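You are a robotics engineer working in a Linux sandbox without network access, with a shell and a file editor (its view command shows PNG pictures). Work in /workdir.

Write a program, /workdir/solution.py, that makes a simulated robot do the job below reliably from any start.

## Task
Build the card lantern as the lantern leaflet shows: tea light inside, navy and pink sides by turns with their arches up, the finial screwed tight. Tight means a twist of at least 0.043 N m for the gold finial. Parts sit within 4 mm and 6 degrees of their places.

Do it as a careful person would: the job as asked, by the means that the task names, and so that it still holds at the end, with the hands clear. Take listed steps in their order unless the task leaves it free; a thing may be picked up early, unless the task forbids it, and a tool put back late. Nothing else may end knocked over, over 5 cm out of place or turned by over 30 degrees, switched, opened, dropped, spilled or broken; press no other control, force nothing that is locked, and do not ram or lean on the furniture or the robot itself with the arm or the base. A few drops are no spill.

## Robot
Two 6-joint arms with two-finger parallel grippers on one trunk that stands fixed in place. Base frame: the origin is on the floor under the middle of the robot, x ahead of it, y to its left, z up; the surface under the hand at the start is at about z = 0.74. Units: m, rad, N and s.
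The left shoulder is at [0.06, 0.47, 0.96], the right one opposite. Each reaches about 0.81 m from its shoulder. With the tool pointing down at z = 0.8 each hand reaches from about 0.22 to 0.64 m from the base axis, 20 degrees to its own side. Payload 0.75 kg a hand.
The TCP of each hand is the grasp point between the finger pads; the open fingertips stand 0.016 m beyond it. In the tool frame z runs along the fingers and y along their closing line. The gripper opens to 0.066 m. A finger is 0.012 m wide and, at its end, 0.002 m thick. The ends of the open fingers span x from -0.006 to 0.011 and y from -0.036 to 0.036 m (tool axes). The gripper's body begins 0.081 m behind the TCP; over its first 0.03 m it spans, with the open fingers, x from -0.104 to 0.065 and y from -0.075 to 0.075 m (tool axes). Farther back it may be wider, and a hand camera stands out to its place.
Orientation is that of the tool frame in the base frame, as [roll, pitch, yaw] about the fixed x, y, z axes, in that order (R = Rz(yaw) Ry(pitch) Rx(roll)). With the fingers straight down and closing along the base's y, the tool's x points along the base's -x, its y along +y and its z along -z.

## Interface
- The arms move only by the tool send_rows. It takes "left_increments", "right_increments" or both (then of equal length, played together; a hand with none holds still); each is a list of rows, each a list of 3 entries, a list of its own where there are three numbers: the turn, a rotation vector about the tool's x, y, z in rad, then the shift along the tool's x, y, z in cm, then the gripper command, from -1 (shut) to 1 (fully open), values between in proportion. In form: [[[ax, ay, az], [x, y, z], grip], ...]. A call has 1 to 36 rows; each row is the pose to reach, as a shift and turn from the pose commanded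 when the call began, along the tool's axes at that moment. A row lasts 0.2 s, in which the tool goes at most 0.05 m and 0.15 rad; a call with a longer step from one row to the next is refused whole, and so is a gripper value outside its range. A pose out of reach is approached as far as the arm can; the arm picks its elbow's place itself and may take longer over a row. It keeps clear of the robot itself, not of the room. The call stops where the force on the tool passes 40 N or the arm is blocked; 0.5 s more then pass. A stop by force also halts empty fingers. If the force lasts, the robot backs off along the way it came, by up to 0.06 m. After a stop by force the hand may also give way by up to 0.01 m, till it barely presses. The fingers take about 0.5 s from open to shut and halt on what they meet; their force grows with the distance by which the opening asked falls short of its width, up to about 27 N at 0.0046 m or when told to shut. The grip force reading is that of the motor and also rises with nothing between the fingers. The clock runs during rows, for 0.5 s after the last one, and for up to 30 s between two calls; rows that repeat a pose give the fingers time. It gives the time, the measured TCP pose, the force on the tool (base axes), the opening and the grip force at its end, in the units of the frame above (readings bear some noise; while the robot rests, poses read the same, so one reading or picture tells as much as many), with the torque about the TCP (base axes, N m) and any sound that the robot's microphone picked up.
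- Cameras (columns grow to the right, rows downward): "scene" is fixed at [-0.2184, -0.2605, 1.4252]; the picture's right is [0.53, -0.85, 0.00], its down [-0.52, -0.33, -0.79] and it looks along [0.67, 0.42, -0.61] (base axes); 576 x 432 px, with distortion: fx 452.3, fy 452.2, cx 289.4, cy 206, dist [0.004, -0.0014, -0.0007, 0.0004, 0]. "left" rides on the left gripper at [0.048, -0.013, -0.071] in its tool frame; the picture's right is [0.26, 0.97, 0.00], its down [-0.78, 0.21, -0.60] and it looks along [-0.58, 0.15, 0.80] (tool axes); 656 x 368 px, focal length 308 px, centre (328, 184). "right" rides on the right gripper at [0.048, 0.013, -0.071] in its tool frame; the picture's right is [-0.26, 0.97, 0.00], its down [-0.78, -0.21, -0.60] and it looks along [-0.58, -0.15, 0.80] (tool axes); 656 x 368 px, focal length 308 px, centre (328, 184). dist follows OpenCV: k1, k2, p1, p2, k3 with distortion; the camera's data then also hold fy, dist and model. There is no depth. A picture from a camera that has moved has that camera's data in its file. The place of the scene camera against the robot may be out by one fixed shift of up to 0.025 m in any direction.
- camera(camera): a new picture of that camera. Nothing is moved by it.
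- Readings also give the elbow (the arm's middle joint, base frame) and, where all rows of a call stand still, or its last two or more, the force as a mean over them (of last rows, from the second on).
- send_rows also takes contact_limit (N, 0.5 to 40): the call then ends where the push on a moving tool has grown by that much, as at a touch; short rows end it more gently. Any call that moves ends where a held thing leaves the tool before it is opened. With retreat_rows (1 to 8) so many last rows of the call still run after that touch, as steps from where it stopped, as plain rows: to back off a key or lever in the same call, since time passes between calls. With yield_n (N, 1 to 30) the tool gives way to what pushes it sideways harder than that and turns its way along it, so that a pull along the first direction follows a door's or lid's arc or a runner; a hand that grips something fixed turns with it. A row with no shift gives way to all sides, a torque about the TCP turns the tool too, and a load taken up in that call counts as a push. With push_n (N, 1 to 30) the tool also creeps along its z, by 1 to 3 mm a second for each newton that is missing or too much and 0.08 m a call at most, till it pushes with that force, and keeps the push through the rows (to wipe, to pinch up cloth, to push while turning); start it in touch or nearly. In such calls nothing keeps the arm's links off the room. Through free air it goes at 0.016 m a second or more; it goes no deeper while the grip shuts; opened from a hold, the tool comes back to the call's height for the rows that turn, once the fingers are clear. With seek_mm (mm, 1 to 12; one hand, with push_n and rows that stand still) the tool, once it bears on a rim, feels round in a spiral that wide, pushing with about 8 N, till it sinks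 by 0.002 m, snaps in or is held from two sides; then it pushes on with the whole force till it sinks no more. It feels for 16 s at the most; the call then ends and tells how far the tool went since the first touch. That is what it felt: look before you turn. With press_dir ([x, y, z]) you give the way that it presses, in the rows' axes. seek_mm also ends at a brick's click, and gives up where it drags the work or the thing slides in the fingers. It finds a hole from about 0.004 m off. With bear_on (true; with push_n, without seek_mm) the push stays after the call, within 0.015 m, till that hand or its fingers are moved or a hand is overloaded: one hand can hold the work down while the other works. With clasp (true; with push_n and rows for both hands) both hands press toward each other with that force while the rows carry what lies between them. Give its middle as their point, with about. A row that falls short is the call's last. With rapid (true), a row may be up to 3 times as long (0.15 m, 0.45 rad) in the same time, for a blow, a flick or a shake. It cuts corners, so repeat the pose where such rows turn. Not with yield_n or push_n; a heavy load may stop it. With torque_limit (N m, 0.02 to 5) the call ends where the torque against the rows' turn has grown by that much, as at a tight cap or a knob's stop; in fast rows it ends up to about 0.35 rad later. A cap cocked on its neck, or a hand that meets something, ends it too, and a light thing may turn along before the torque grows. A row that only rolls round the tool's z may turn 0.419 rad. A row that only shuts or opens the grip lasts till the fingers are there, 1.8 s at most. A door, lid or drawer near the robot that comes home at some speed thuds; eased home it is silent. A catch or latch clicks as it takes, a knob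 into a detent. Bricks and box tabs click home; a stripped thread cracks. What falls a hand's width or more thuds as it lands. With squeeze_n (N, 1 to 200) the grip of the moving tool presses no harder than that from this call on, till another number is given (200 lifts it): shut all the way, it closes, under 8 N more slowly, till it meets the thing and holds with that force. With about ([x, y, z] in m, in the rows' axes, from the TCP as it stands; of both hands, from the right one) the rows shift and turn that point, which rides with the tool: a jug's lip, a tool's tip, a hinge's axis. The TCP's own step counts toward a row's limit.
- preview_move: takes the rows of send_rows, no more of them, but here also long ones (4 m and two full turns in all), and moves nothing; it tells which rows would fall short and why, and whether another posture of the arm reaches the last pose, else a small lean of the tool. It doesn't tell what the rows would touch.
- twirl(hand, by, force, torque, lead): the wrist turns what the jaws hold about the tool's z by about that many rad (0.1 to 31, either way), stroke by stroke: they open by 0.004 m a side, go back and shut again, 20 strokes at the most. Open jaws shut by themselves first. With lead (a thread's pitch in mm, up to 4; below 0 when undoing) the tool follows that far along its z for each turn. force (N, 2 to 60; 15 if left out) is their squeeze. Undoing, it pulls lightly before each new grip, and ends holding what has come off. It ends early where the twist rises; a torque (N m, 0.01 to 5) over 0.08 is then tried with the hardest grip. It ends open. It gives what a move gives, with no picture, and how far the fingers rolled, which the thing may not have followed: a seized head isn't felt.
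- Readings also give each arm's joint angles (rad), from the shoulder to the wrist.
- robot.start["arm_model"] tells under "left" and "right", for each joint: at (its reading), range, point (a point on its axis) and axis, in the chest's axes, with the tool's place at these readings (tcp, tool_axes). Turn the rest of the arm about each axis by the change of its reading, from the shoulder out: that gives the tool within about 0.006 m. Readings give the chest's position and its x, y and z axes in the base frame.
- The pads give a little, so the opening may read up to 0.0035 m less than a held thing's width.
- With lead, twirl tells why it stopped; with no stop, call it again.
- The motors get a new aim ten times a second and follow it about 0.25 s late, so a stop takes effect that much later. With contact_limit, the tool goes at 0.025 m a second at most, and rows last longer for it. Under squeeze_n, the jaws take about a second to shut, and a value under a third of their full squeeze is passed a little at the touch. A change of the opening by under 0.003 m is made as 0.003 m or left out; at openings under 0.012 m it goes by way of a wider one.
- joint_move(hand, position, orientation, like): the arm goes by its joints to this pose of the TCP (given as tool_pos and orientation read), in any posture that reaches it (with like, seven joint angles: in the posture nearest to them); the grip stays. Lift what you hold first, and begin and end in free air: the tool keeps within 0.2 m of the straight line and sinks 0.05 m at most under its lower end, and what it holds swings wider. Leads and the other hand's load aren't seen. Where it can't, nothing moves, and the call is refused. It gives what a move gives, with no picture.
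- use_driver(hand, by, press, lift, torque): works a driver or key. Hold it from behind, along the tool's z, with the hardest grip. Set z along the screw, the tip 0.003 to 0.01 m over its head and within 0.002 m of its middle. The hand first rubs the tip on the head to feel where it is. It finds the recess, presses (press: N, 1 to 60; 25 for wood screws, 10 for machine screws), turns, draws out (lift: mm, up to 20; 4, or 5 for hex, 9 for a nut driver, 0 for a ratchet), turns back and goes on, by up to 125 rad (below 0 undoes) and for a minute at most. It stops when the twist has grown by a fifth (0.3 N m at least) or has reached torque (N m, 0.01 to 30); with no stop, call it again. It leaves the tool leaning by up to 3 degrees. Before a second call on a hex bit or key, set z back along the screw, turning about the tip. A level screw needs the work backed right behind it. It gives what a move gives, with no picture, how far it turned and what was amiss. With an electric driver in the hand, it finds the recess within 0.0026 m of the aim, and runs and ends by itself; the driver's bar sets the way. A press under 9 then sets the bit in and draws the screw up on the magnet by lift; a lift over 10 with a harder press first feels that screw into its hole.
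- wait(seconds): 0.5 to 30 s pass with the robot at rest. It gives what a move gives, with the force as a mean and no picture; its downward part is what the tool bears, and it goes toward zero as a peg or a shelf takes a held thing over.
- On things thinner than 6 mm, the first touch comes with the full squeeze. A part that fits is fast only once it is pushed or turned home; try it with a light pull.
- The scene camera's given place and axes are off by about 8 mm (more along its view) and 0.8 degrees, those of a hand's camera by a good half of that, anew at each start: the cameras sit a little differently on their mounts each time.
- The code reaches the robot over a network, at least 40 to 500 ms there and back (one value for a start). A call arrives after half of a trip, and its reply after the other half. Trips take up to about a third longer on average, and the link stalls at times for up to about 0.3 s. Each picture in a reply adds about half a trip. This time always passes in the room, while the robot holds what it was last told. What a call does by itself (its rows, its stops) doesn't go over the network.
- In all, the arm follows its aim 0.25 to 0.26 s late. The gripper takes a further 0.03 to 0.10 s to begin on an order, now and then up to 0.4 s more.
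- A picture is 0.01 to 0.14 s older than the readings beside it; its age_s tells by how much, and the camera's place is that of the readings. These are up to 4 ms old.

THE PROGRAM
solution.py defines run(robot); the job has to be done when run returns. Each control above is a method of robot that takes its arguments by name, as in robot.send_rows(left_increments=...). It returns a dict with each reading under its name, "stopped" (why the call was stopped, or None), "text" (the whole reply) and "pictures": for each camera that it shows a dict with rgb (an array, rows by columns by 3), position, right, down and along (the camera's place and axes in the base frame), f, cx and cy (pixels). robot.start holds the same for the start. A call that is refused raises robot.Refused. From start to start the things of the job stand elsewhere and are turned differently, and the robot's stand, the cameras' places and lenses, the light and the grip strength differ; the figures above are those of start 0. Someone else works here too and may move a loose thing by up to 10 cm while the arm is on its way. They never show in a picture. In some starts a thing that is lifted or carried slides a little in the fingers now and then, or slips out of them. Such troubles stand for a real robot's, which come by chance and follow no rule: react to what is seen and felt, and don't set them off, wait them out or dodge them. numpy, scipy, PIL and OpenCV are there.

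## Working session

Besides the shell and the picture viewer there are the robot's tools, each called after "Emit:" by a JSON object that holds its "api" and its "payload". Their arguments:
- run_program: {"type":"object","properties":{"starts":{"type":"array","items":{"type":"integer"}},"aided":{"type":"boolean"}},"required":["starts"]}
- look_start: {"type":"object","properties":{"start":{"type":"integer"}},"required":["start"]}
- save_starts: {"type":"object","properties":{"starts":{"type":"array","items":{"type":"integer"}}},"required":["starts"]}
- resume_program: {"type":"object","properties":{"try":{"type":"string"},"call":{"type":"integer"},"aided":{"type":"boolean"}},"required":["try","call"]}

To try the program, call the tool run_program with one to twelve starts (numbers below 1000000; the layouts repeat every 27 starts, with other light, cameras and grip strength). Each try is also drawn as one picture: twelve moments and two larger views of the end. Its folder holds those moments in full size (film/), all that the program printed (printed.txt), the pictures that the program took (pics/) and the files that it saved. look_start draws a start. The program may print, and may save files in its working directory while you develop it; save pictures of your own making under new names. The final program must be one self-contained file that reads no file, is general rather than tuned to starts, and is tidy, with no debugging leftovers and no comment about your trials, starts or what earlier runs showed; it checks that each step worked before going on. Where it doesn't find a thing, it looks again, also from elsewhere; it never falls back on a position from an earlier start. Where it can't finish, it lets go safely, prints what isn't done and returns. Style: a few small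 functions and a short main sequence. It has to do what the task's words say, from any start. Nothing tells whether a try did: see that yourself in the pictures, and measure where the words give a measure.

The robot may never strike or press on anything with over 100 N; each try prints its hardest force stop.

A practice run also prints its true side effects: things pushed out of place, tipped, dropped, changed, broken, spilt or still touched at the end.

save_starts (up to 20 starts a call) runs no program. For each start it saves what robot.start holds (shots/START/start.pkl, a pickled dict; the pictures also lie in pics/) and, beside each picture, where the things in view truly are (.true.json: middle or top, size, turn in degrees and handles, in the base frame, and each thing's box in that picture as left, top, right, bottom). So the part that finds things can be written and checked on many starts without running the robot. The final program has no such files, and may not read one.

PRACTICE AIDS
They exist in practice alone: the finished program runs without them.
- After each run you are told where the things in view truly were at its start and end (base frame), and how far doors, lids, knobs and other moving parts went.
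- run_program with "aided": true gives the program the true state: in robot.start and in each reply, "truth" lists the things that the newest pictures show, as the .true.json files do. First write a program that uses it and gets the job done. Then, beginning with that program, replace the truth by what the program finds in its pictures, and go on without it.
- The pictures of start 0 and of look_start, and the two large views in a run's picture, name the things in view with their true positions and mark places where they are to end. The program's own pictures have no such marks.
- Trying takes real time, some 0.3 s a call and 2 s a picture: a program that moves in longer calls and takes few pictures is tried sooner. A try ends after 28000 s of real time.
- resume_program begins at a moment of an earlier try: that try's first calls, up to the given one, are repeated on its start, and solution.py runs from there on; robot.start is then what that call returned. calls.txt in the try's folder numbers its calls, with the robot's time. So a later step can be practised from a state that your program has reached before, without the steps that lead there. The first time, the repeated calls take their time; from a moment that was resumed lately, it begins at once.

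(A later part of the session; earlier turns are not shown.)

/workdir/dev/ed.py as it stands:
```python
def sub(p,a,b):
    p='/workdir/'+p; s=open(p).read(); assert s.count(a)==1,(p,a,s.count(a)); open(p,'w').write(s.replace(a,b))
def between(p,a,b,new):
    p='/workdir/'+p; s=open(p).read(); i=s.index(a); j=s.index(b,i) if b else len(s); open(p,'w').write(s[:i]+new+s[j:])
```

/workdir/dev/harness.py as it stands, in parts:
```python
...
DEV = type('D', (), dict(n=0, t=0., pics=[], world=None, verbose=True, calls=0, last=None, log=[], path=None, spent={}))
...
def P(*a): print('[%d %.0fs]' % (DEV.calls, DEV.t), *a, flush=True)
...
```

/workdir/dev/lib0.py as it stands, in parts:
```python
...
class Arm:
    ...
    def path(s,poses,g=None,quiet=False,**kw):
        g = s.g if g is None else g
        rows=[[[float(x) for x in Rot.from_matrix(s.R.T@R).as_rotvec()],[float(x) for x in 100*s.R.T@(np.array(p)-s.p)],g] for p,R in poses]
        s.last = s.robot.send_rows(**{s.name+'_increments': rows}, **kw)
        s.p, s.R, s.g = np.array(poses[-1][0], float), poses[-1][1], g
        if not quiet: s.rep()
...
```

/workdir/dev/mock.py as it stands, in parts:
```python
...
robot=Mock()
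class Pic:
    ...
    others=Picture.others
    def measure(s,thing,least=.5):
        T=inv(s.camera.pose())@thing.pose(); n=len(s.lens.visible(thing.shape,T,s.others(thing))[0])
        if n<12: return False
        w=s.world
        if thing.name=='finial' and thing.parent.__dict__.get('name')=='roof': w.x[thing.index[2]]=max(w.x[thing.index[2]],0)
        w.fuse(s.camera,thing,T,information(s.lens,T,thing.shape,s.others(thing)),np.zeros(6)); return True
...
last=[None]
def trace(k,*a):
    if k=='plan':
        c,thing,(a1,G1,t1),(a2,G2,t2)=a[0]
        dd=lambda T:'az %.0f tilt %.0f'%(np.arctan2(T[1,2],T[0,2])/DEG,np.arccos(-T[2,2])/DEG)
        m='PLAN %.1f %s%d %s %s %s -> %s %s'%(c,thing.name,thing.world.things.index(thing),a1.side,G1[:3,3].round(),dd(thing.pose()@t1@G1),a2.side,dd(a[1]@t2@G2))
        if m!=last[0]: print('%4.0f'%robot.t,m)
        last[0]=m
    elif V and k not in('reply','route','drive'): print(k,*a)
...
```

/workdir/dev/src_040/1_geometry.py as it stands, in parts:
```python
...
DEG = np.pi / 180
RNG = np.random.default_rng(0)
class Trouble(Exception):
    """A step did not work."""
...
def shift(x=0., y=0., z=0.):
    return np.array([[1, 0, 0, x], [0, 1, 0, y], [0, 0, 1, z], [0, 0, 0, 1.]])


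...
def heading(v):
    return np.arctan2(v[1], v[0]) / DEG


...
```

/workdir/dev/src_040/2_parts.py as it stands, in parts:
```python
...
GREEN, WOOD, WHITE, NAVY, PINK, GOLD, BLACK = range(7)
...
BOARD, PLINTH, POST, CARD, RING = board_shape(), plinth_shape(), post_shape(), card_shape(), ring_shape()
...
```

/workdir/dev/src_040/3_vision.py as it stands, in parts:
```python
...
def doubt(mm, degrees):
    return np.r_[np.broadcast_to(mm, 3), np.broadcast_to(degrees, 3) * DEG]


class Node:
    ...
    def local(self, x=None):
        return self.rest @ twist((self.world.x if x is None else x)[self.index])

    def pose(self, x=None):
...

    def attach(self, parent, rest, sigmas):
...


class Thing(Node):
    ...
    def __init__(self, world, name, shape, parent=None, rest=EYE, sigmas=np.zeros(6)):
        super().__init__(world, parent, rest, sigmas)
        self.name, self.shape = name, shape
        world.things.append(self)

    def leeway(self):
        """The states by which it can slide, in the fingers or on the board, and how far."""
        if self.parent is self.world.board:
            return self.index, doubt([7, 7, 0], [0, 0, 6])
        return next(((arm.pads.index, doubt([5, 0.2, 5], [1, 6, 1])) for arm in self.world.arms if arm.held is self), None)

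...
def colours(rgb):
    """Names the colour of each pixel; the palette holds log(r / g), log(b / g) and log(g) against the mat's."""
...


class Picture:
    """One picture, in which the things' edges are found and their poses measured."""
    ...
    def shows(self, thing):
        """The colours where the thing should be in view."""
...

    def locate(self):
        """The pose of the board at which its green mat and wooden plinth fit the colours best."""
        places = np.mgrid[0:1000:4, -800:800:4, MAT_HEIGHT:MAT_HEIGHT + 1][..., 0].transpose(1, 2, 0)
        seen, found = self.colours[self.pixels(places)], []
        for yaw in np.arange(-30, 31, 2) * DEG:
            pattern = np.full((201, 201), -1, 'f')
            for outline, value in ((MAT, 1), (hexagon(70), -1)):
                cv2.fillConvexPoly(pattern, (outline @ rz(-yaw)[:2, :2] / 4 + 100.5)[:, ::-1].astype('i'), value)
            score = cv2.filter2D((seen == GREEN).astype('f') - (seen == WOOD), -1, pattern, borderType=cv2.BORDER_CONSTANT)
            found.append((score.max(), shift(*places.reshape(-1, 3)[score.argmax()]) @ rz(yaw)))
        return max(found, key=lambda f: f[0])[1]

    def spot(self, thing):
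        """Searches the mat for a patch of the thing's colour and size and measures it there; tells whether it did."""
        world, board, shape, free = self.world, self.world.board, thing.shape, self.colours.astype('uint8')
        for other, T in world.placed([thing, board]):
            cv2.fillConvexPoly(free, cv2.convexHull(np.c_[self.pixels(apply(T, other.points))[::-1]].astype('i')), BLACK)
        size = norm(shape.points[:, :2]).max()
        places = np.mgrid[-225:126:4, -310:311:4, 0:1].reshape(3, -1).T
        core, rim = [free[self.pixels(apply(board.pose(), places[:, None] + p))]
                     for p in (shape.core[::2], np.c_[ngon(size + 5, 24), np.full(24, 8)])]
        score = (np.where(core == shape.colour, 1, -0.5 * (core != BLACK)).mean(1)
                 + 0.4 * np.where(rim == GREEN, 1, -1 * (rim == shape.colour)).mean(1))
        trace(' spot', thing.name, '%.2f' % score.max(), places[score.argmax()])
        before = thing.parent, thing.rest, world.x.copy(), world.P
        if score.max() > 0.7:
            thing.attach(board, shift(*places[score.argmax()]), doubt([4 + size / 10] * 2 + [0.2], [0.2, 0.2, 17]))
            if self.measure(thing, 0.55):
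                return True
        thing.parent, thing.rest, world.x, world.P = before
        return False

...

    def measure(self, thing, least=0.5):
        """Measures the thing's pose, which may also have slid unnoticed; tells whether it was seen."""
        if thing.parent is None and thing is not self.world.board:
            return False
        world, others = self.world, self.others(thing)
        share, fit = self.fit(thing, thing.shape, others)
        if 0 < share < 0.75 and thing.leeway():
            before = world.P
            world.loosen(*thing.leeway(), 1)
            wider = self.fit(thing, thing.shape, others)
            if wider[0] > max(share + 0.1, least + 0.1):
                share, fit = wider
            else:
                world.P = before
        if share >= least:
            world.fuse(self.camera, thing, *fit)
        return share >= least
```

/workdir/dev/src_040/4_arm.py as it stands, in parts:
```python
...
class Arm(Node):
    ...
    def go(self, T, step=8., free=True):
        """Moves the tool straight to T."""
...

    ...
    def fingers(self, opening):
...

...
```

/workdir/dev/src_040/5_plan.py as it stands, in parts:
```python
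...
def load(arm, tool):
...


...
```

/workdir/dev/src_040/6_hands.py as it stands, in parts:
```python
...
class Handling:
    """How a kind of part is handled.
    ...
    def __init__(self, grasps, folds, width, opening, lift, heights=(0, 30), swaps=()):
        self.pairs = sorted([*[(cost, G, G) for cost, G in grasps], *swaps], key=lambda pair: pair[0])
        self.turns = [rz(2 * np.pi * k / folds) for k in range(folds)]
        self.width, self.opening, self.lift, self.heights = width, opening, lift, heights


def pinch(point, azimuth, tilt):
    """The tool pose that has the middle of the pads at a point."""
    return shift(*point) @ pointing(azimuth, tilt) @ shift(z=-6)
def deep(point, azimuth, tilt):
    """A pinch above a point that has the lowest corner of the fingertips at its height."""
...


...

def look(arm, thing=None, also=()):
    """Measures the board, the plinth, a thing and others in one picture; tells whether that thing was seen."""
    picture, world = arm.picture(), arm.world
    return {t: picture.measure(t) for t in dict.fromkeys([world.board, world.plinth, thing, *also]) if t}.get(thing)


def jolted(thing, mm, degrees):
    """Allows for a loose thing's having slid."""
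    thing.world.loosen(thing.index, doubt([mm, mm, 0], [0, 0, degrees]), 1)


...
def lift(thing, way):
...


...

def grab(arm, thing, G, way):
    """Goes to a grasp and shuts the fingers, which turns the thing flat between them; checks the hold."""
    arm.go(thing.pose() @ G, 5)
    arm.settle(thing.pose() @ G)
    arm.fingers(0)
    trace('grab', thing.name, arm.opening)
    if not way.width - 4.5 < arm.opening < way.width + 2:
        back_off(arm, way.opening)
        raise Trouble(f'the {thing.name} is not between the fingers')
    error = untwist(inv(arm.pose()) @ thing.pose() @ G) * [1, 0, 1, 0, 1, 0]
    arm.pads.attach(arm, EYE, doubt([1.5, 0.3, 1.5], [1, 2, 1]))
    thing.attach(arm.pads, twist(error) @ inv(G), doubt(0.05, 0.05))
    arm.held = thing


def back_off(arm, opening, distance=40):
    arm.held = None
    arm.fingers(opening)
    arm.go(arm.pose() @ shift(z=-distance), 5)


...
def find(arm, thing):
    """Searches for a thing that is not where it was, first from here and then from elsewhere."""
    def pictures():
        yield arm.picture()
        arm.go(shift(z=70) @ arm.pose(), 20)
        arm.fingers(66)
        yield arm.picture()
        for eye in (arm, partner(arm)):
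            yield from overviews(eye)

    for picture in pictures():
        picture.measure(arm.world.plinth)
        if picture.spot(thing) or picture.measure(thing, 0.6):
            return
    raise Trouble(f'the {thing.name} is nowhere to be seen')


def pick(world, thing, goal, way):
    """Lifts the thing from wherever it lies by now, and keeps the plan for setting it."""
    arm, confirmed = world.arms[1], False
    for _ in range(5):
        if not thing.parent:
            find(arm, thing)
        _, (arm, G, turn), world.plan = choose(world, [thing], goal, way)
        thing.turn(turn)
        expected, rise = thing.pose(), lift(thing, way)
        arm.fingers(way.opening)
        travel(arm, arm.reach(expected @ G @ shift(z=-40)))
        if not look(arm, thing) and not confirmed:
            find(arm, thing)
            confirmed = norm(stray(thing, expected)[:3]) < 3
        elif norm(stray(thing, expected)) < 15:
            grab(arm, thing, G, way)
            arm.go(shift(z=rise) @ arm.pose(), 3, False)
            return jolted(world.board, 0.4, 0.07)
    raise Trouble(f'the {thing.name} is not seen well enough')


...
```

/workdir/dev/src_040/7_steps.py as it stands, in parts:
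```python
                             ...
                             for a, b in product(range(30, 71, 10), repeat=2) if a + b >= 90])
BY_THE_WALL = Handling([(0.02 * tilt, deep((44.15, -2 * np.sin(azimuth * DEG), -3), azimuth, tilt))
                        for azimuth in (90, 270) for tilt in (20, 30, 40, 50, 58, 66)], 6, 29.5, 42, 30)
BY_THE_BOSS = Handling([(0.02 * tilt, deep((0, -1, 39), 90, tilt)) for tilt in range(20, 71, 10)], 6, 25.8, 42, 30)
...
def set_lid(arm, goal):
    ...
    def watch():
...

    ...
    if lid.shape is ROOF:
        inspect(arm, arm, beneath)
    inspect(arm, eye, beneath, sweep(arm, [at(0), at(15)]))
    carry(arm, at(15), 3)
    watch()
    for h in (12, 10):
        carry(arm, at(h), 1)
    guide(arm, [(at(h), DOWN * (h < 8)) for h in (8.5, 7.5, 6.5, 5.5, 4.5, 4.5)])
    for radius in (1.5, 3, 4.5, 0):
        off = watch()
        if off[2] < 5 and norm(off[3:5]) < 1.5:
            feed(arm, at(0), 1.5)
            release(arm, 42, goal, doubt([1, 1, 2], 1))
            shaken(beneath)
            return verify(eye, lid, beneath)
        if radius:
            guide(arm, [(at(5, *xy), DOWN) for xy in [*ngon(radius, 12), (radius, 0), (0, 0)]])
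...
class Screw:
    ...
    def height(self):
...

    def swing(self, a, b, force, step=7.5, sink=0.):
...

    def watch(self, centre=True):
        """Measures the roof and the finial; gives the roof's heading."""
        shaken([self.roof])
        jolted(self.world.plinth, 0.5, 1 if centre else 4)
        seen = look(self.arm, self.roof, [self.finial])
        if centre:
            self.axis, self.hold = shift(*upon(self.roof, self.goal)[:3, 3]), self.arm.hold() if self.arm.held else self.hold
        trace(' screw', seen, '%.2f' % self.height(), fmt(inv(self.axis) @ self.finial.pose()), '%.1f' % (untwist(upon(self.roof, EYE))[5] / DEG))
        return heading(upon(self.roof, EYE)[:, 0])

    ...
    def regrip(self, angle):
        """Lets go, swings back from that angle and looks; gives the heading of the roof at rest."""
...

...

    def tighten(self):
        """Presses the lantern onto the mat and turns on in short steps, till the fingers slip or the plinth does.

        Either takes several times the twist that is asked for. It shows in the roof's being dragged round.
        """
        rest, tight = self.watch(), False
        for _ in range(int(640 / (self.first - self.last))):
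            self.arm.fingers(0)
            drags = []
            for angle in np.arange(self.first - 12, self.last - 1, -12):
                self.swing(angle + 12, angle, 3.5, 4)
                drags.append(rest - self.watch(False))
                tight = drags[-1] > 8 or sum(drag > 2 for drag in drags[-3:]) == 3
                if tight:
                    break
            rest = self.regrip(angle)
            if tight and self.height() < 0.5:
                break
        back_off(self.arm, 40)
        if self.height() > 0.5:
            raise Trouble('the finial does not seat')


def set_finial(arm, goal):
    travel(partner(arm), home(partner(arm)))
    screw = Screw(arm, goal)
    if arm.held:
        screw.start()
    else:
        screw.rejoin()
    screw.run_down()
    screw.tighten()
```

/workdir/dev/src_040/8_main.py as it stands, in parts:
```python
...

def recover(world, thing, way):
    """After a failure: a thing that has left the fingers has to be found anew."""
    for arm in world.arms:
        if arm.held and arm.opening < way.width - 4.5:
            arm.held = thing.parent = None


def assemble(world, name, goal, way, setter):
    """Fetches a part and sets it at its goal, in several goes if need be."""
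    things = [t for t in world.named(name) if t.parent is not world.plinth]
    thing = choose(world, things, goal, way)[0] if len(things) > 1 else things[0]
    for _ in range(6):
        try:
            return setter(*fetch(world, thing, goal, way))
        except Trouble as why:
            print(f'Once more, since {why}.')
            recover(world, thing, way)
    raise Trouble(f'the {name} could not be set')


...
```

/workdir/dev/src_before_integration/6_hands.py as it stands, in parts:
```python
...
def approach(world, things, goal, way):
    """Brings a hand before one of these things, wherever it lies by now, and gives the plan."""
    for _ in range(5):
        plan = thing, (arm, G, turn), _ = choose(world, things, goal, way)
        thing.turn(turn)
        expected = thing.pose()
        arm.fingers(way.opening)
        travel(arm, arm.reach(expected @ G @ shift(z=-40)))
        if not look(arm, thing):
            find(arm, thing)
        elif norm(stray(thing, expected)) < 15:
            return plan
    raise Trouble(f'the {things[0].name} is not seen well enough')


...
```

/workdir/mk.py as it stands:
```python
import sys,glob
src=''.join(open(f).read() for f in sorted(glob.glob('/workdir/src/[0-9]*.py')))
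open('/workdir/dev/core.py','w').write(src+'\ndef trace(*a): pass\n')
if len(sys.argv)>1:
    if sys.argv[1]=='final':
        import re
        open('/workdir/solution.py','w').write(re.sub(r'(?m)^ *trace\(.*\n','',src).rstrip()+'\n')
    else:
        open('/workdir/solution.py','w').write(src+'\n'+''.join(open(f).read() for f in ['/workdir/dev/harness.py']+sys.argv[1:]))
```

View /workdir/dev/a.png

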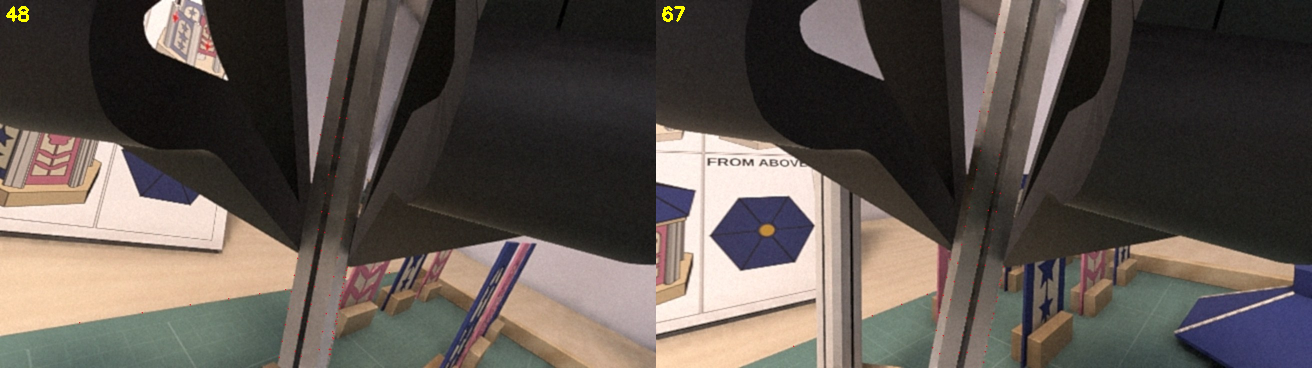

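```bash
cd /workdir; cat dev/ld.py; cat > dev/lack.py <<'E'
from ld import *
import glob
out=[]
for d in sorted(glob.glob('/workdir/runs/040_*'))[::2]:
    for f in sorted(glob.glob(d+'/v*.pkl'))[10:110:2]:
        w,cam,png,lens=pickle.load(open(f,'rb'))
        p=Picture(cam,dict(rgb=cv2.imdecode(png,1),f=lens.focal,cx=lens.centre[0]+.5,cy=lens.centre[1]+.5))
        c=p.shows(w.plinth)
        if len(c)>10:
            r=[np.mean(c==GREEN)]
            rest=w.plinth.rest
            for s in (20,40,80):
                a=RNG.random()*6.3; w.plinth.rest=rest@shift(s*np.cos(a),s*np.sin(a)); c2=p.shows(w.plinth); r.append(np.mean(c2==GREEN) if len(c2) else 0)
            out.append([len(c),*r]); 
            if r[0]>.12: print(f,len(c),r[0])
out=np.array(out); print(len(out)); print(np.percentile(out,[0,10,50,90,99,100],axis=0).round(2))
E
cd dev; python ../mk.py; OMP_NUM_THREADS=1 python lack.py
```

```text
import sys,pickle,glob,time; sys.path.insert(0,'/workdir/dev')
import core; sys.modules['lantern']=core
from core import *
core.shape_named=lambda n:getattr(core,n)
np.set_printoptions(precision=2,suppress=True,linewidth=170)
def fmt(T):
    v = untwist(T); return '%s%s' % (v[:3].round(2), (v[3:] / DEG).round(2))
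def cp(pat): return pickle.load(open(sorted(glob.glob('/workdir/runs/'+pat))[-1],'rb'))[0]
def pic(pat):
    w,cam,rgb,lens=pickle.load(open(sorted(glob.glob('/workdir/runs/'+pat))[-1],'rb'))
    if rgb.ndim<3: rgb=cv2.imdecode(rgb,1)
    return Picture(cam,dict(rgb=rgb,f=lens.focal,cx=lens.centre[0]+.5,cy=lens.centre[1]+.5))
144
[[12.    0.    0.    0.    0.  ]
 [13.    0.    0.    0.    0.  ]
 [26.    0.    0.1   0.24  0.19]
 [36.    0.    0.68  0.75  0.93]
 [44.57  0.    0.94  1.    1.  ]
 [50.    0.    1.    1.    1.  ]]
```

```bash
cd /workdir; python - <<'E'
import sys; sys.path.insert(0,'dev')
from ed import *
V,H,S,M='src/3_vision.py','src/6_hands.py','src/7_steps.py','src/8_main.py'
sub(V,'''        self.name, self.shape = name, shape
        world.things.append(self)
''','''        self.name, self.shape, self.source = name, shape, (parent, rest)
        world.things.append(self)

    def loose(self):
        """Whether it lies free on the board; the posts and sides stand in holders."""
        return self.parent is self.world.board and self.shape not in (POST, CARD)

    def put_back(self):
        """Takes it to be where it was picked up."""
        self.attach(*self.source, doubt([1, 1, 0.5], [1, 1.5, 2]))
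''')
sub(V,'''        if self.parent is self.world.board:
            return self.index''','''        if self.loose():
            return self.index''')
sub(V,'''    def locate(self):''','''    def lacks(self, thing):
        """Whether bare mat shows where the thing should be."""
        found = self.shows(thing)
        return len(found) > 10 and np.mean(found == GREEN) > 0.15

    def locate(self):''')
sub(V,'''    def measure(self, thing, least=0.5):
        """Measures the thing's pose, which may also have slid unnoticed; tells whether it was seen."""''',
'''    def measure(self, thing, least=0.5, slid=True):
        """Measures the thing's pose, also if it has slid unnoticed; tells whether it was seen."""''')
sub(V,"if 0 < share < 0.75 and thing.leeway():","if slid and 0 < share < 0.75 and thing.leeway():")
sub(V,'''        world, board, shape, free = self.world, self.world.board, thing.shape, self.colours.astype('uint8')
''','''        world, board, shape, free = self.world, self.world.board, thing.shape, self.colours.astype('uint8')
        if shape.colour is None:
            return False
''')
between(H,'def look(','def jolted','''def look(arm, thing, also=()):
    """Measures the board, the plinth, a thing and others in one picture; tells whether that thing was seen."""
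    picture, world, aside = arm.picture(), arm.world, thing.parent is arm.world.board
    picture.measure(world.board)
    if not picture.measure(world.plinth, 0.75 if aside else 0.5, not aside) and picture.lacks(world.plinth):
        find(arm, world.plinth)
        raise Trouble('the plinth has been moved')
    return [picture.measure(t) for t in (thing, *also)][0]


''')
sub(H,'''        arm.fingers(66)
        yield arm.picture()
        for eye''','''        if not arm.held:
            arm.fingers(66)
        yield arm.picture()
        for eye''')
sub(H,'''        picture.measure(arm.world.plinth)
        if picture.spot''','''        picture.measure(arm.world.board)
        if picture.spot''')
sub(H,'''        expected, rise = thing.pose(), lift(thing, way)
''','''        expected = thing.pose()
''')
sub(H,'''            grab(arm, thing, G, way)
            arm.go(shift(z=rise) @ arm.pose(), 3, False)
            return jolted(world.board, 0.4, 0.07)
''','''            return take_up(arm, thing, G, way)
''')
sub(H,'''def back_off(arm''','''def take_up(arm, thing, G, way):
    """Grabs the thing and lifts it clear; lets go again if it sticks."""
    thing.source, rise = (thing.parent, thing.local()), lift(thing, way)
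    grab(arm, thing, G, way)
    start = arm.pose()
    arm.go(shift(z=20) @ start, 3, False)
    jolted(arm.world.board, 0.4, 0.07)
    trace('lifted', (arm.pose() - start)[:3, 3])
    if (arm.pose() - start)[2, 3] < 7:
        arm.go(start, 5, False)
        thing.put_back()
        back_off(arm, way.opening)
        raise Trouble(f'the {thing.name} sticks')
    arm.go(shift(z=rise) @ start, 4, False)


def back_off(arm''')
sub(H,"    if not way.width - 4.5 < arm.opening < way.width + 2:","    if not way.holds(arm):")
sub(H,'''        self.width, self.opening, self.lift, self.heights = width, opening, lift, heights
''','''        self.width, self.opening, self.lift, self.heights = width, opening, lift, heights

    def holds(self, arm):
        return max(self.width - 4.5, 0.15) < arm.opening < self.width + 2
''')
between(M,'def recover(','def assemble','''def recover(world, thing, way):
    """After a failure: a thing that has left the fingers is first looked for where it came from."""
    for arm in world.arms:
        if arm.held and not way.holds(arm):
            arm.held = None
            thing.put_back()


''')
sub(S,"BY_THE_WALL = Handling([(0.02 * tilt, deep((44.15, -2 * np.sin(azimuth * DEG), -3), azimuth, tilt))\n                        for azimuth in (90, 270) for tilt in (20, 30, 40, 50, 58, 66)], 6, 29.5, 42, 30)",
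"BY_THE_WALL = Handling([(0.02 * tilt + height + 3, deep((44.15, -2 * np.sin(azimuth * DEG), height), azimuth, tilt))\n                        for azimuth, height, tilt in product((90, 270), (-3, 2), (20, 30, 40, 50, 58, 66))], 6, 29.5, 42, 30)")
sub(S,"for radius in (1.5, 3, 4.5, 0):","for radius in (1.5, 3, 0):")
between(S,"    def tighten(self):","def set_finial",'''    def tighten(self):
        """Presses the lantern onto the mat and turns on in short steps, till the fingers slip or the plinth does.

        Either takes several times the twist that is asked for. The plinth's slip shows in the roof's heading.
        """
        rest = self.watch()
        for _ in range(int(640 / (self.first - self.last))):
            self.arm.fingers(0)
            angle, drag = self.first, 0
            while angle > self.last and drag < 6:
                before, angle = angle, max(angle - (12 if drag < 1.2 else 6), self.last)
                self.swing(before, angle, 3.5, 4)
                drag = rest - self.watch(False)
            rest = self.regrip(angle)
            if drag >= 6 and self.height() < 0.5:
                break
        back_off(self.arm, 40)
        if self.height() > 0.5:
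            raise Trouble('the finial does not seat')


''')
sub(S,"        seen = look(self.arm, self.roof, [self.finial])\n","        look(self.arm, self.roof, [self.finial])\n")
sub(S,"trace(' screw', seen, ","trace(' screw', True, ")
sub('dev/mock.py',"def measure(s,thing,least=.5):","def lacks(s,thing): return False\n    def measure(s,thing,least=.5,slid=True):")
E
grep -n "look(" src/*.py; grep -n "\.parent = None\|not thing.parent\|parent is None" src/*.py
```

```text
src/5_plan.py:131:    def outlook(arm, q):
src/5_plan.py:139:    for arm, q in sorted(places, key=lambda place: outlook(*place)):
src/5_plan.py:141:            trace('station', arm.side, q, outlook(arm, q))
src/6_hands.py:35:def look(arm, thing, also=()):
src/6_hands.py:176:        if not look(arm, thing) and not confirmed:
src/6_hands.py:224:        if look(eye, arm.held, also=also):
src/6_hands.py:265:        seen = look(eye, thing, also)
src/7_steps.py:114:        seen = look(eye, card, posts)
src/7_steps.py:163:        look(eye, lid, beneath)
src/7_steps.py:226:        look(self.arm, self.roof, [self.finial])
src/3_vision.py:340:        if thing.parent is None and thing is not self.world.board:
src/6_hands.py:169:        if not thing.parent:
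src/8_main.py:45:                    elif not thing.parent:
```

```bash
cd /workdir; cat > dev/drops.py <<'E'
DROPS = {18: ['tea light', 'crown ring'], 20: ['roof', 'finial'], 21: ['post'], 23: ['navy side']}
_take_up = take_up
def take_up(arm, thing, G, way):
    if not hasattr(DEV, 'drops'):
        here = np.array(arm.robot.start['right_tool_pos'] + arm.robot.start['left_tool_pos'])
        def same(s):
            d = pickle.load(open('/workdir/shots/%d/start.pkl' % s, 'rb'))
            return np.abs(np.array(d['right_tool_pos'] + d['left_tool_pos']) - here).max() < 1e-3
        DEV.drops = next((list(v) for s, v in DROPS.items() if same(s)), []); P('DROPS', DEV.drops)
    _take_up(arm, thing, G, way)
    if thing.name in DEV.drops:
        DEV.drops.remove(thing.name)
        arm.fingers(way.width + 8); arm.fingers(0); P('DROPPED', thing.name, arm.opening, DEV.last['text'][-300:])
        raise Trouble('it was let go on purpose')
E
python - <<'E'
import pickle,numpy as np
D={s:pickle.load(open(f'/workdir/shots/{s}/start.pkl','rb')) for s in range(27)}
v={s:np.array(d['right_tool_pos']+d['left_tool_pos']) for s,d in D.items()}
print(type(D[0]['right_tool_pos']),[(s,round(min(np.abs(v[s]-v[t]).max() for t in v if t!=s),4)) for s in (18,20,21,23)])
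E
python mk.py dev/drops.py; cd dev; OMP_NUM_THREADS=1 python mock.py 8 | tail -8
```

```text
<class 'list'> [(18, np.float64(0.03)), (20, np.float64(0.069)), (21, np.float64(0.051)), (23, np.float64(0.023))]
 533 PLAN 0.9 pink side13 right [-0.  3. 97.] az 88 tilt 30 -> right az 30 tilt 30
 583 PLAN 1.3 pink side11 right [-0.  1. 96.] az 89 tilt 50 -> right az -30 tilt 50
 631 PLAN 1.1 crown ring14 left [44.  5. 15.] az -90 tilt 30 -> left az -30 tilt 30
 679 PLAN 0.7 roof15 right [-0. -4. 57.] az -22 tilt 30 -> right az 30 tilt 30
 725 PLAN 2.5 finial17 right [-4.  0. 21.] az 87 tilt 40 -> right az 40 tilt 40
stroke 110.0 -15.0
The lantern is built.
start 8 y0 -40.0 robot time 926 calls 341 pics 146 cpu 54
```

Emit:
{"api": "run_program", "payload": {"starts": [8,11,12,14,15,16,24,25,18,20,21,23]}}

```text
start 8: the program ran to its end; ended at 1108 s after 542 calls; force stops 0; side effects: none; picture: runs/041_start8/film.png
truly, at the start (base frame, m): grooved post middle [0.518, 0.121, 0.81], turned -60.0 degrees; grooved post middle [0.518, 0.173, 0.81], turned -60.0 degrees; grooved post middle [0.518, 0.225, 0.81], turned -60.0 degrees; grooved post middle [0.576, 0.121, 0.81], turned -60.0 degrees; grooved post middle [0.576, 0.173, 0.81], turned -60.0 degrees; grooved post middle [0.576, 0.225, 0.81], turned -60.0 degrees; navy star side middle [0.514, -0.17, 0.8], turned -90.0 degrees; pink flower side middle [0.514, -0.246, 0.8], turned -90.0 degrees; navy star side middle [0.514, -0.322, 0.8], turned -90.0 degrees; pink flower side middle [0.58, -0.17, 0.8], turned -90.0 degrees; navy star side middle [0.58, -0.246, 0.8], turned -90.0 degrees; pink flower side middle [0.58, -0.322, 0.8], turned -90.0 degrees; battery tea light middle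 [0.365, 0.002, 0.768], turned -90.0 degrees; crown ring middle [0.385, 0.165, 0.762], turned -90.0 degrees; lantern roof middle [0.405, -0.264, 0.78], turned 38.0 degrees; gold finial middle [0.384, -0.063, 0.761], turned 77.0 degrees
truly, at the end (base frame, m): grooved post middle [0.463, -0.058, 0.814], turned -157.0 degrees; grooved post middle [0.468, -0.005, 0.814], turned -96.0 degrees; grooved post middle [0.514, 0.015, 0.814], turned -37.0 degrees; grooved post middle [0.557, -0.015, 0.814], turned -96.0 degrees; navy star side middle [0.465, -0.032, 0.818], turned -97.0 degrees; pink flower side middle [0.492, 0.004, 0.818], turned -157.0 degrees; pink flower side middle [0.483, -0.074, 0.818], turned 144.0 degrees; navy star side middle [0.536, -0.001, 0.818], turned -36.0 degrees; crown ring middle [0.51, -0.037, 0.871], turned -36.0 degrees; lantern roof middle [0.51, -0.037, 0.899], turned 81.0 degrees; gold finial middle [0.51, -0.037, 0.932], turned 79.0 degrees; lantern project board middle [0.457, -0.04, 0.754], turned -90.0 degrees; lantern plinth middle [0.51, -0.037, 0.759], turned -96.0 degrees
                                                                                                                                                                                                                                                                                                                                                                                                                                                                                                                                                                                                                                                                                                                                                                                                                                                                                                                                                                                                                                                                                                                                                                                                                                                                                                           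                                                                                                                                                                                                                                                                                                                                                                                                                                                                                                                                                                                                                                                                                                                                                                                                                                                                                                                                                                                                                                                                                                                                                                                                                                                                        
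[542 1108s] END

start 11: the program ran to its end; ended at 1220 s after 550 calls; force stops 0; side effects: none; picture: runs/041_start11/film.png
truly, at the start (base frame, m): grooved post middle [0.518, 0.172, 0.81], turned -60.0 degrees; grooved post middle [0.518, 0.224, 0.81], turned -60.0 degrees; grooved post middle [0.518, 0.276, 0.81], turned -60.0 degrees; grooved post middle [0.576, 0.172, 0.81], turned -60.0 degrees; grooved post middle [0.576, 0.224, 0.81], turned -60.0 degrees; grooved post middle [0.576, 0.276, 0.81], turned -60.0 degrees; navy star side middle [0.514, -0.12, 0.8], turned -90.0 degrees; pink flower side middle [0.514, -0.196, 0.8], turned -90.0 degrees; navy star side middle [0.514, -0.272, 0.8], turned -90.0 degrees; pink flower side middle [0.58, -0.12, 0.8], turned -90.0 degrees; navy star side middle [0.58, -0.196, 0.8], turned -90.0 degrees; pink flower side middle [0.58, -0.272, 0.8], turned -90.0 degrees; battery tea light middle [0.388, 0.056, 0.768], turned 38.0 degrees; crown ring middle [0.385, 0.215, 0.762], turned -90.0 degrees; lantern roof middle [0.393, -0.234, 0.78], turned 93.0 degrees; gold finial middle [0.365, -0.032, 0.761], turned -90.0 degrees
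truly, at the end (base frame, m): grooved post middle [0.554, -0.021, 0.814], turned -161.0 degrees; grooved post middle [0.465, -0.005, 0.814], turned -161.0 degrees; grooved post middle [0.504, -0.038, 0.814], turned -101.0 degrees; grooved post middle [0.473, 0.047, 0.814], turned -101.0 degrees; navy star side middle [0.468, 0.02, 0.818], turned -101.0 degrees; navy star side middle [0.528, -0.031, 0.818], turned -161.0 degrees; pink flower side middle [0.484, -0.023, 0.818], turned -41.0 degrees; crown ring middle [0.513, 0.012, 0.871], turned 139.0 degrees; lantern roof middle [0.513, 0.012, 0.899], turned 17.0 degrees; gold finial middle [0.513, 0.012, 0.932], turned 4.0 degrees
                                                                                                                                                                                                                                                                                                                                                                                                                                                                                                                                                                                                                                                                                                                                                                                                                                                                                                                                                                                                                                                                                                                                                                                                                                                                                                                                                                                                                                                                                                                                                                                                                                                                                                                                                                        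                                                                                                                                                                                                                                                                                                                                                                                                                                                                                                                                                                                                                                                                                                                                                                                                           
[550 1220s] END

start 12: the program ran to its end; ended at 1296 s after 572 calls; force stops 0; side effects: none; picture: runs/041_start12/film.png
truly, at the start (base frame, m): grooved post middle [0.518, 0.171, 0.81], turned -60.0 degrees; grooved post middle [0.518, 0.223, 0.81], turned -60.0 degrees; grooved post middle [0.518, 0.275, 0.81], turned -60.0 degrees; grooved post middle [0.576, 0.171, 0.81], turned -60.0 degrees; grooved post middle [0.576, 0.223, 0.81], turned -60.0 degrees; grooved post middle [0.576, 0.275, 0.81], turned -60.0 degrees; navy star side middle [0.514, -0.12, 0.8], turned -90.0 degrees; pink flower side middle [0.514, -0.196, 0.8], turned -90.0 degrees; navy star side middle [0.514, -0.272, 0.8], turned -90.0 degrees; pink flower side middle [0.58, -0.12, 0.8], turned -90.0 degrees; navy star side middle [0.58, -0.196, 0.8], turned -90.0 degrees; pink flower side middle [0.58, -0.272, 0.8], turned -90.0 degrees; battery tea light middle [0.365, 0.052, 0.768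], turned -90.0 degrees; crown ring middle [0.385, 0.215, 0.762], turned -90.0 degrees; lantern roof middle [0.369, -0.24, 0.78], turned -177.0 degrees; gold finial middle [0.406, -0.006, 0.761], turned -172.0 degrees
truly, at the end (base frame, m): grooved post middle [0.5, -0.038, 0.814], turned -99.0 degrees; grooved post middle [0.46, -0.008, 0.814], turned -159.0 degrees; grooved post middle [0.515, 0.064, 0.814], turned -159.0 degrees; grooved post middle [0.466, 0.045, 0.814], turned -98.0 degrees; navy star side middle [0.462, 0.018, 0.818], turned -98.0 degrees; pink flower side middle [0.49, 0.054, 0.818], turned -158.0 degrees; navy star side middle [0.524, -0.03, 0.818], turned -158.0 degrees; pink flower side middle [0.479, -0.024, 0.818], turned -38.0 degrees; crown ring middle [0.507, 0.012, 0.871], turned -38.0 degrees; lantern roof middle [0.507, 0.012, 0.899], turned 139.0 degrees; gold finial middle [0.507, 0.012, 0.932], turned -158.0 degrees
                                                                                                                                                                                                                                                                                                                                                                                                                                                                                                                                                                                                                                                                                                                                                                                                                                                                                                                                                                                                                                                                                                                                                                                                                                                                                                                                                                                                                                                                            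                                                                                                                                                                                                                                                                                                                                                                                                                                                                                                                                                                                                                                                                                                                                                                                                                                                                                                                                                                                                                                                                                                       
[572 1296s] END

start 14: the program ran to its end; ended at 1241 s after 578 calls; force stops 0; side effects: none; picture: runs/041_start14/film.png
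truly, at the start (base frame, m): grooved post middle [0.518, 0.171, 0.81], turned -60.0 degrees; grooved post middle [0.518, 0.223, 0.81], turned -60.0 degrees; grooved post middle [0.518, 0.275, 0.81], turned -60.0 degrees; grooved post middle [0.576, 0.171, 0.81], turned -60.0 degrees; grooved post middle [0.576, 0.223, 0.81], turned -60.0 degrees; grooved post middle [0.576, 0.275, 0.81], turned -60.0 degrees; navy star side middle [0.514, -0.12, 0.8], turned -90.0 degrees; pink flower side middle [0.514, -0.196, 0.8], turned -90.0 degrees; navy star side middle [0.514, -0.272, 0.8], turned -90.0 degrees; pink flower side middle [0.58, -0.12, 0.8], turned -90.0 degrees; navy star side middle [0.58, -0.196, 0.8], turned -90.0 degrees; pink flower side middle [0.58, -0.272, 0.8], turned -90.0 degrees; battery tea light middle [0.365, 0.052, 0.768], turned -90.0 degrees; crown ring middle [0.385, 0.215, 0.762], turned -90.0 degrees; lantern roof middle [0.4, -0.226, 0.78], turned -124.0 degrees; gold finial middle [0.414, -0.051, 0.761], turned 157.0 degrees
truly, at the end (base frame, m): grooved post middle [0.551, 0.038, 0.814], turned -95.0 degrees; grooved post middle [0.501, -0.037, 0.814], turned -95.0 degrees; grooved post middle [0.509, 0.066, 0.814], turned -155.0 degrees; grooved post middle [0.461, 0.044, 0.814], turned -95.0 degrees; grooved post middle [0.456, -0.009, 0.814], turned -35.0 degrees; navy star side middle [0.459, 0.017, 0.818], turned -94.0 degrees; pink flower side middle [0.485, 0.054, 0.818], turned -154.0 degrees; pink flower side middle [0.479, -0.024, 0.818], turned -34.0 degrees; navy star side middle [0.53, 0.051, 0.818], turned -34.0 degrees; crown ring middle [0.504, 0.013, 0.871], turned 146.0 degrees; lantern roof middle [0.504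, 0.013, 0.899], turned -97.0 degrees; gold finial middle [0.504, 0.013, 0.932], turned 148.0 degrees; lantern project board middle [0.457, 0.01, 0.754], turned -90.0 degrees
                                                                                                                                                                                                                                                                                                                                                                                                                                                                                                                                                                                                                                                                                                                                                                                                                                                                                                                                                                                                                                                                                                                                                                                                                                                                                                                                                                                                                                                                                                                                                                                                                                                                                                                                                                                                                                                                                                                                                                                                                                                                                                                                                                                                                                                                                                                 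                                                                                                                                                                                                                                                                  
[578 1241s] END

start 15: the program ran to its end; ended at 1158 s after 548 calls; force stops 0; side effects: none; picture: runs/041_start15/film.png
truly, at the start (base frame, m): grooved post middle [0.518, 0.171, 0.81], turned -60.0 degrees; grooved post middle [0.518, 0.223, 0.81], turned -60.0 degrees; grooved post middle [0.518, 0.275, 0.81], turned -60.0 degrees; grooved post middle [0.576, 0.171, 0.81], turned -60.0 degrees; grooved post middle [0.576, 0.223, 0.81], turned -60.0 degrees; grooved post middle [0.576, 0.275, 0.81], turned -60.0 degrees; navy star side middle [0.514, -0.12, 0.8], turned -90.0 degrees; pink flower side middle [0.514, -0.196, 0.8], turned -90.0 degrees; navy star side middle [0.514, -0.272, 0.8], turned -90.0 degrees; pink flower side middle [0.58, -0.12, 0.8], turned -90.0 degrees; navy star side middle [0.58, -0.196, 0.8], turned -90.0 degrees; pink flower side middle [0.58, -0.272, 0.8], turned -90.0 degrees; battery tea light middle [0.401, 0.045, 0.768], turned 79.0 degrees; crown ring middle [0.385, 0.215, 0.762], turned -90.0 degrees; lantern roof middle [0.322, -0.215, 0.78], turned -41.0 degrees; gold finial middle [0.405, -0.059, 0.761], turned -54.0 degrees
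truly, at the end (base frame, m): grooved post middle [0.548, -0.019, 0.815], turned -160.0 degrees; grooved post middle [0.555, 0.033, 0.814], turned -99.0 degrees; grooved post middle [0.498, -0.036, 0.814], turned -99.0 degrees; grooved post middle [0.516, 0.065, 0.814], turned -159.0 degrees; grooved post middle [0.467, 0.048, 0.814], turned -99.0 degrees; grooved post middle [0.457, -0.004, 0.815], turned -39.0 degrees; navy star side middle [0.462, 0.021, 0.818], turned -99.0 degrees; pink flower side middle [0.491, 0.056, 0.818], turned -160.0 degrees; navy star side middle [0.522, -0.029, 0.818], turned -160.0 degrees; pink flower side middle [0.478, -0.021, 0.818], turned -39.0 degrees; navy star side middle [0.535, 0.049, 0.818], turned -39.0 degrees; crown ring middle [0.506, 0.013, 0.871], turned -100.0 degrees; lantern roof middle [0.506, 0.013, 0.899], turned -102.0 degrees; gold finial middle [0.506, 0.013, 0.932], turned -34.0 degrees
                                                                                                                                                                                                                                                                                                                                                                                                                                                                                                                                                                                                                                                                                                                                                                                                                                                                                                                                                                                                                                                                                                                                                                                                                                                                                                                                                                                                                                                                                          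                                                                                                                                                                                                                                                                                                                                                                                                                                                                                                                                                                                                                                                                                                                                                                                                                                                                                                                                                                                                                                                                                         
[548 1157s] END

start 16: the program ran to its end; ended at 1446 s after 607 calls; force stops 0; side effects: none; picture: runs/041_start16/film.png
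truly, at the start (base frame, m): grooved post middle [0.518, 0.171, 0.81], turned -60.0 degrees; grooved post middle [0.518, 0.223, 0.81], turned -60.0 degrees; grooved post middle [0.518, 0.275, 0.81], turned -60.0 degrees; grooved post middle [0.576, 0.171, 0.81], turned -60.0 degrees; grooved post middle [0.576, 0.223, 0.81], turned -60.0 degrees; grooved post middle [0.576, 0.275, 0.81], turned -60.0 degrees; navy star side middle [0.514, -0.12, 0.8], turned -90.0 degrees; pink flower side middle [0.514, -0.196, 0.8], turned -90.0 degrees; navy star side middle [0.514, -0.272, 0.8], turned -90.0 degrees; pink flower side middle [0.58, -0.12, 0.8], turned -90.0 degrees; navy star side middle [0.58, -0.196, 0.8], turned -90.0 degrees; pink flower side middle [0.58, -0.272, 0.8], turned -90.0 degrees; battery tea light middle [0.384, 0.039, 0.768], turned -73.0 degrees; crown ring middle [0.385, 0.215, 0.762], turned -90.0 degrees; lantern roof middle [0.368, -0.222, 0.78], turned -128.0 degrees; gold finial middle [0.411, -0.084, 0.761], turned 106.0 degrees
truly, at the end (base frame, m): grooved post middle [0.551, 0.037, 0.814], turned -96.0 degrees; grooved post middle [0.497, -0.036, 0.815], turned -96.0 degrees; grooved post middle [0.457, -0.006, 0.815], turned -156.0 degrees; grooved post middle [0.51, 0.067, 0.814], turned -156.0 degrees; grooved post middle [0.461, 0.047, 0.814], turned -97.0 degrees; navy star side middle [0.459, 0.02, 0.818], turned -96.0 degrees; pink flower side middle [0.485, 0.056, 0.818], turned -156.0 degrees; pink flower side middle [0.476, -0.022, 0.818], turned -37.0 degrees; navy star side middle [0.53, 0.051, 0.818], turned -36.0 degrees; crown ring middle [0.503, 0.014, 0.871], turned -97.0 degrees; lantern roof middle [0.503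, 0.014, 0.899], turned -99.0 degrees; gold finial middle [0.503, 0.014, 0.932], turned 100.0 degrees
                                                                                                                                                                                                                                                                                                                                                                                                                                                                                                                                                                                                                                                                                                                                                                                                                                                                                                                                                                                                                                                                                                                                                                                                                                                                                                                                                                                                                                                                                                                                                                                                                                                                                                                                                                                                                                                                                                                                                                                                                                                                                                                                                                                                                                                                                                                                                                                          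                                                                                                                                                                                         
[607 1445s] END

start 24: the program ran to its end; ended at 1357 s after 607 calls; force stops 0; side effects: none; picture: runs/041_start24/film.png
truly, at the start (base frame, m): grooved post middle [0.518, 0.171, 0.81], turned -60.0 degrees; grooved post middle [0.518, 0.223, 0.81], turned -60.0 degrees; grooved post middle [0.518, 0.275, 0.81], turned -60.0 degrees; grooved post middle [0.576, 0.171, 0.81], turned -60.0 degrees; grooved post middle [0.576, 0.223, 0.81], turned -60.0 degrees; grooved post middle [0.576, 0.275, 0.81], turned -60.0 degrees; navy star side middle [0.514, -0.12, 0.8], turned -90.0 degrees; pink flower side middle [0.514, -0.196, 0.8], turned -90.0 degrees; navy star side middle [0.514, -0.272, 0.8], turned -90.0 degrees; pink flower side middle [0.58, -0.12, 0.8], turned -90.0 degrees; navy star side middle [0.58, -0.196, 0.8], turned -90.0 degrees; pink flower side middle [0.58, -0.272, 0.8], turned -90.0 degrees; battery tea light middle [0.39, 0.033, 0.768], turned 16.0 degrees; crown ring middle [0.385, 0.215, 0.762], turned -90.0 degrees; lantern roof middle [0.361, -0.207, 0.78], turned -57.0 degrees; gold finial middle [0.365, -0.032, 0.761], turned -90.0 degrees
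truly, at the end (base frame, m): grooved post middle [0.555, -0.02, 0.814], turned -156.0 degrees; grooved post middle [0.506, -0.04, 0.814], turned -97.0 degrees; grooved post middle [0.465, -0.01, 0.814], turned -157.0 degrees; grooved post middle [0.47, 0.043, 0.814], turned -97.0 degrees; navy star side middle [0.467, 0.016, 0.818], turned -97.0 degrees; navy star side middle [0.529, -0.031, 0.818], turned -157.0 degrees; pink flower side middle [0.485, -0.026, 0.818], turned -37.0 degrees; crown ring middle [0.512, 0.011, 0.871], turned -37.0 degrees; lantern roof middle [0.512, 0.011, 0.899], turned -99.0 degrees; gold finial middle [0.512, 0.011, 0.932], turned -80.0 degrees
                                                                                                                                                                                                                                                                                                                                                                                                                                                                                                                                                                                                                                                                                                                                                                                                                                                                                                                                                                                                                                                                                                                                                                                                                                                                                                                                                                                                                                                                                                                                                                                                                                                                                                                                                                           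                                                                                                                                                                                                                                                                                                                                                                                                                                                                                                                                                                                                                                                                                                                                                                                                        
[607 1357s] END

start 25: the program ran to its end; ended at 1177 s after 565 calls; force stops 0; side effects: none; picture: runs/041_start25/film.png
truly, at the start (base frame, m): grooved post middle [0.518, 0.271, 0.81], turned -60.0 degrees; grooved post middle [0.518, 0.323, 0.81], turned -60.0 degrees; grooved post middle [0.518, 0.375, 0.81], turned -60.0 degrees; grooved post middle [0.576, 0.271, 0.81], turned -60.0 degrees; grooved post middle [0.576, 0.323, 0.81], turned -60.0 degrees; grooved post middle [0.576, 0.375, 0.81], turned -60.0 degrees; navy star side middle [0.514, -0.02, 0.8], turned -90.0 degrees; pink flower side middle [0.514, -0.096, 0.8], turned -90.0 degrees; navy star side middle [0.514, -0.172, 0.8], turned -90.0 degrees; pink flower side middle [0.58, -0.02, 0.8], turned -90.0 degrees; navy star side middle [0.58, -0.096, 0.8], turned -90.0 degrees; pink flower side middle [0.58, -0.172, 0.8], turned -90.0 degrees; battery tea light middle [0.392, 0.168, 0.768],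 turned 34.0 degrees; crown ring middle [0.385, 0.315, 0.762], turned -90.0 degrees; lantern roof middle [0.386, -0.131, 0.78], turned 18.0 degrees; gold finial middle [0.409, 0.025, 0.761], turned 44.0 degrees
truly, at the end (base frame, m): grooved post middle [0.546, 0.085, 0.814], turned -156.0 degrees; grooved post middle [0.497, 0.064, 0.814], turned -96.0 degrees; grooved post middle [0.456, 0.093, 0.814], turned -156.0 degrees; grooved post middle [0.459, 0.146, 0.814], turned -96.0 degrees; navy star side middle [0.457, 0.119, 0.818], turned -96.0 degrees; navy star side middle [0.52, 0.073, 0.818], turned -156.0 degrees; pink flower side middle [0.476, 0.077, 0.818], turned -35.0 degrees; crown ring middle [0.502, 0.114, 0.871], turned -96.0 degrees; lantern roof middle [0.502, 0.114, 0.899], turned 22.0 degrees; gold finial middle [0.502, 0.114, 0.932], turned 60.0 degrees; lantern project board middle [0.457, 0.11, 0.754], turned -90.0 degrees; lantern plinth middle [0.502, 0.114, 0.759], turned -95.0 degrees
                                                                                                                                                                                                                                                                                                                                                                                                                                                                                                                                                                                                                                                                                                                                                                                                                                                                                                                                                                                                                                                                                                                                                                                                                                                                                                                                                                                                                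                                                                                                                                                                                                                                                                                                                                                                                                                                                                                                                                                                                                                                                                                                                                                                                                                                                                                                                                                                                                                                                                                                                                                                   
[565 1177s] END

start 18: the program ran to its end; ended at 1280 s after 633 calls; force stops 0; side effects: none; picture: runs/041_start18/film.png
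truly, at the start (base frame, m): grooved post middle [0.518, 0.171, 0.81], turned -60.0 degrees; grooved post middle [0.518, 0.223, 0.81], turned -60.0 degrees; grooved post middle [0.518, 0.275, 0.81], turned -60.0 degrees; grooved post middle [0.576, 0.171, 0.81], turned -60.0 degrees; grooved post middle [0.576, 0.223, 0.81], turned -60.0 degrees; grooved post middle [0.576, 0.275, 0.81], turned -60.0 degrees; navy star side middle [0.514, -0.12, 0.8], turned -90.0 degrees; pink flower side middle [0.514, -0.196, 0.8], turned -90.0 degrees; navy star side middle [0.514, -0.272, 0.8], turned -90.0 degrees; pink flower side middle [0.58, -0.12, 0.8], turned -90.0 degrees; navy star side middle [0.58, -0.196, 0.8], turned -90.0 degrees; pink flower side middle [0.58, -0.272, 0.8], turned -90.0 degrees; battery tea light middle [0.375, 0.03, 0.768], turned 154.0 degrees; crown ring middle [0.385, 0.215, 0.762], turned -90.0 degrees; lantern roof middle [0.319, -0.223, 0.78], turned 113.0 degrees; gold finial middle [0.391, -0.067, 0.761], turned -72.0 degrees
truly, at the end (base frame, m): grooved post middle [0.553, 0.034, 0.814], turned -98.0 degrees; grooved post middle [0.499, -0.038, 0.814], turned -97.0 degrees; grooved post middle [0.512, 0.064, 0.814], turned -158.0 degrees; grooved post middle [0.464, 0.044, 0.814], turned -97.0 degrees; grooved post middle [0.456, -0.008, 0.814], turned -37.0 degrees; navy star side middle [0.46, 0.017, 0.818], turned -97.0 degrees; pink flower side middle [0.488, 0.053, 0.818], turned -157.0 degrees; navy star side middle [0.523, -0.03, 0.818], turned -157.0 degrees; pink flower side middle [0.478, -0.024, 0.818], turned -37.0 degrees; crown ring middle [0.505, 0.012, 0.871], turned -37.0 degrees; lantern roof middle [0.505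, 0.012, 0.899], turned 140.0 degrees; gold finial middle [0.505, 0.012, 0.932], turned -95.0 degrees
                                                                                                                                                                                                                                                                                                                                                                                                                                                                                                                                                                                                                                                                                                                                                                                                                                                                                                                                                                                                                                                                                                                                                                                                                                                                                                                                                                                                                                                                                                                                                                                                                                                                                                                                                                                                                                                                                                                                                                                                                                                                                                                                                                                                                                                                                                                                                                                          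                                                                                                                                                                                         
[633 1280s] END

start 20: the program ran to its end; ended at 1174 s after 567 calls; force stops 0; side effects: none; picture: runs/041_start20/film.png
truly, at the start (base frame, m): grooved post middle [0.518, 0.171, 0.81], turned -60.0 degrees; grooved post middle [0.518, 0.223, 0.81], turned -60.0 degrees; grooved post middle [0.518, 0.275, 0.81], turned -60.0 degrees; grooved post middle [0.576, 0.172, 0.81], turned -60.0 degrees; grooved post middle [0.576, 0.224, 0.81], turned -60.0 degrees; grooved post middle [0.576, 0.276, 0.81], turned -60.0 degrees; navy star side middle [0.514, -0.12, 0.8], turned -90.0 degrees; pink flower side middle [0.516, -0.196, 0.8], turned -90.0 degrees; navy star side middle [0.516, -0.272, 0.8], turned -90.0 degrees; pink flower side middle [0.58, -0.12, 0.8], turned -90.0 degrees; navy star side middle [0.58, -0.196, 0.8], turned -90.0 degrees; pink flower side middle [0.58, -0.272, 0.8], turned -90.0 degrees; battery tea light middle [0.401, 0.029, 0.768], turned 79.0 degrees; crown ring middle [0.385, 0.215, 0.762], turned -90.0 degrees; lantern roof middle [0.33, -0.237, 0.78], turned 144.0 degrees; gold finial middle [0.4, -0.084, 0.761], turned -20.0 degrees
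truly, at the end (base frame, m): grooved post middle [0.55, 0.039, 0.814], turned -96.0 degrees; grooved post middle [0.457, -0.006, 0.814], turned -156.0 degrees; grooved post middle [0.509, 0.068, 0.814], turned -156.0 degrees; grooved post middle [0.46, 0.047, 0.814], turned -96.0 degrees; navy star side middle [0.458, 0.02, 0.818], turned -96.0 degrees; pink flower side middle [0.484, 0.057, 0.818], turned -156.0 degrees; pink flower side middle [0.477, -0.021, 0.818], turned -36.0 degrees; navy star side middle [0.529, 0.052, 0.818], turned -36.0 degrees; crown ring middle [0.503, 0.016, 0.871], turned 144.0 degrees; lantern roof middle [0.503, 0.016, 0.899], turned 82.0 degrees; gold finial middle [0.503, 0.016, 0.932], turned -53.0 degrees
                                                                                                                                                                                                                                                                                                                                                                                                                                                                                                                                                                                                                                                                                                                                                                                                                                                                                                                                                                                                                                                                                                                                                                                                                                                                                                                                                                                                                                                                                                                                                                                                                                                                                                         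                                                                                                                                                                                                                                                                                                                                                                                                                                                                                                                                                                                                                                                                                                                                                                                                                                                                          
[567 1174s] END

start 21: the program ran to its end; ended at 230 s after 102 calls; force stops 0; side effects: none; picture: runs/041_start21/film.png
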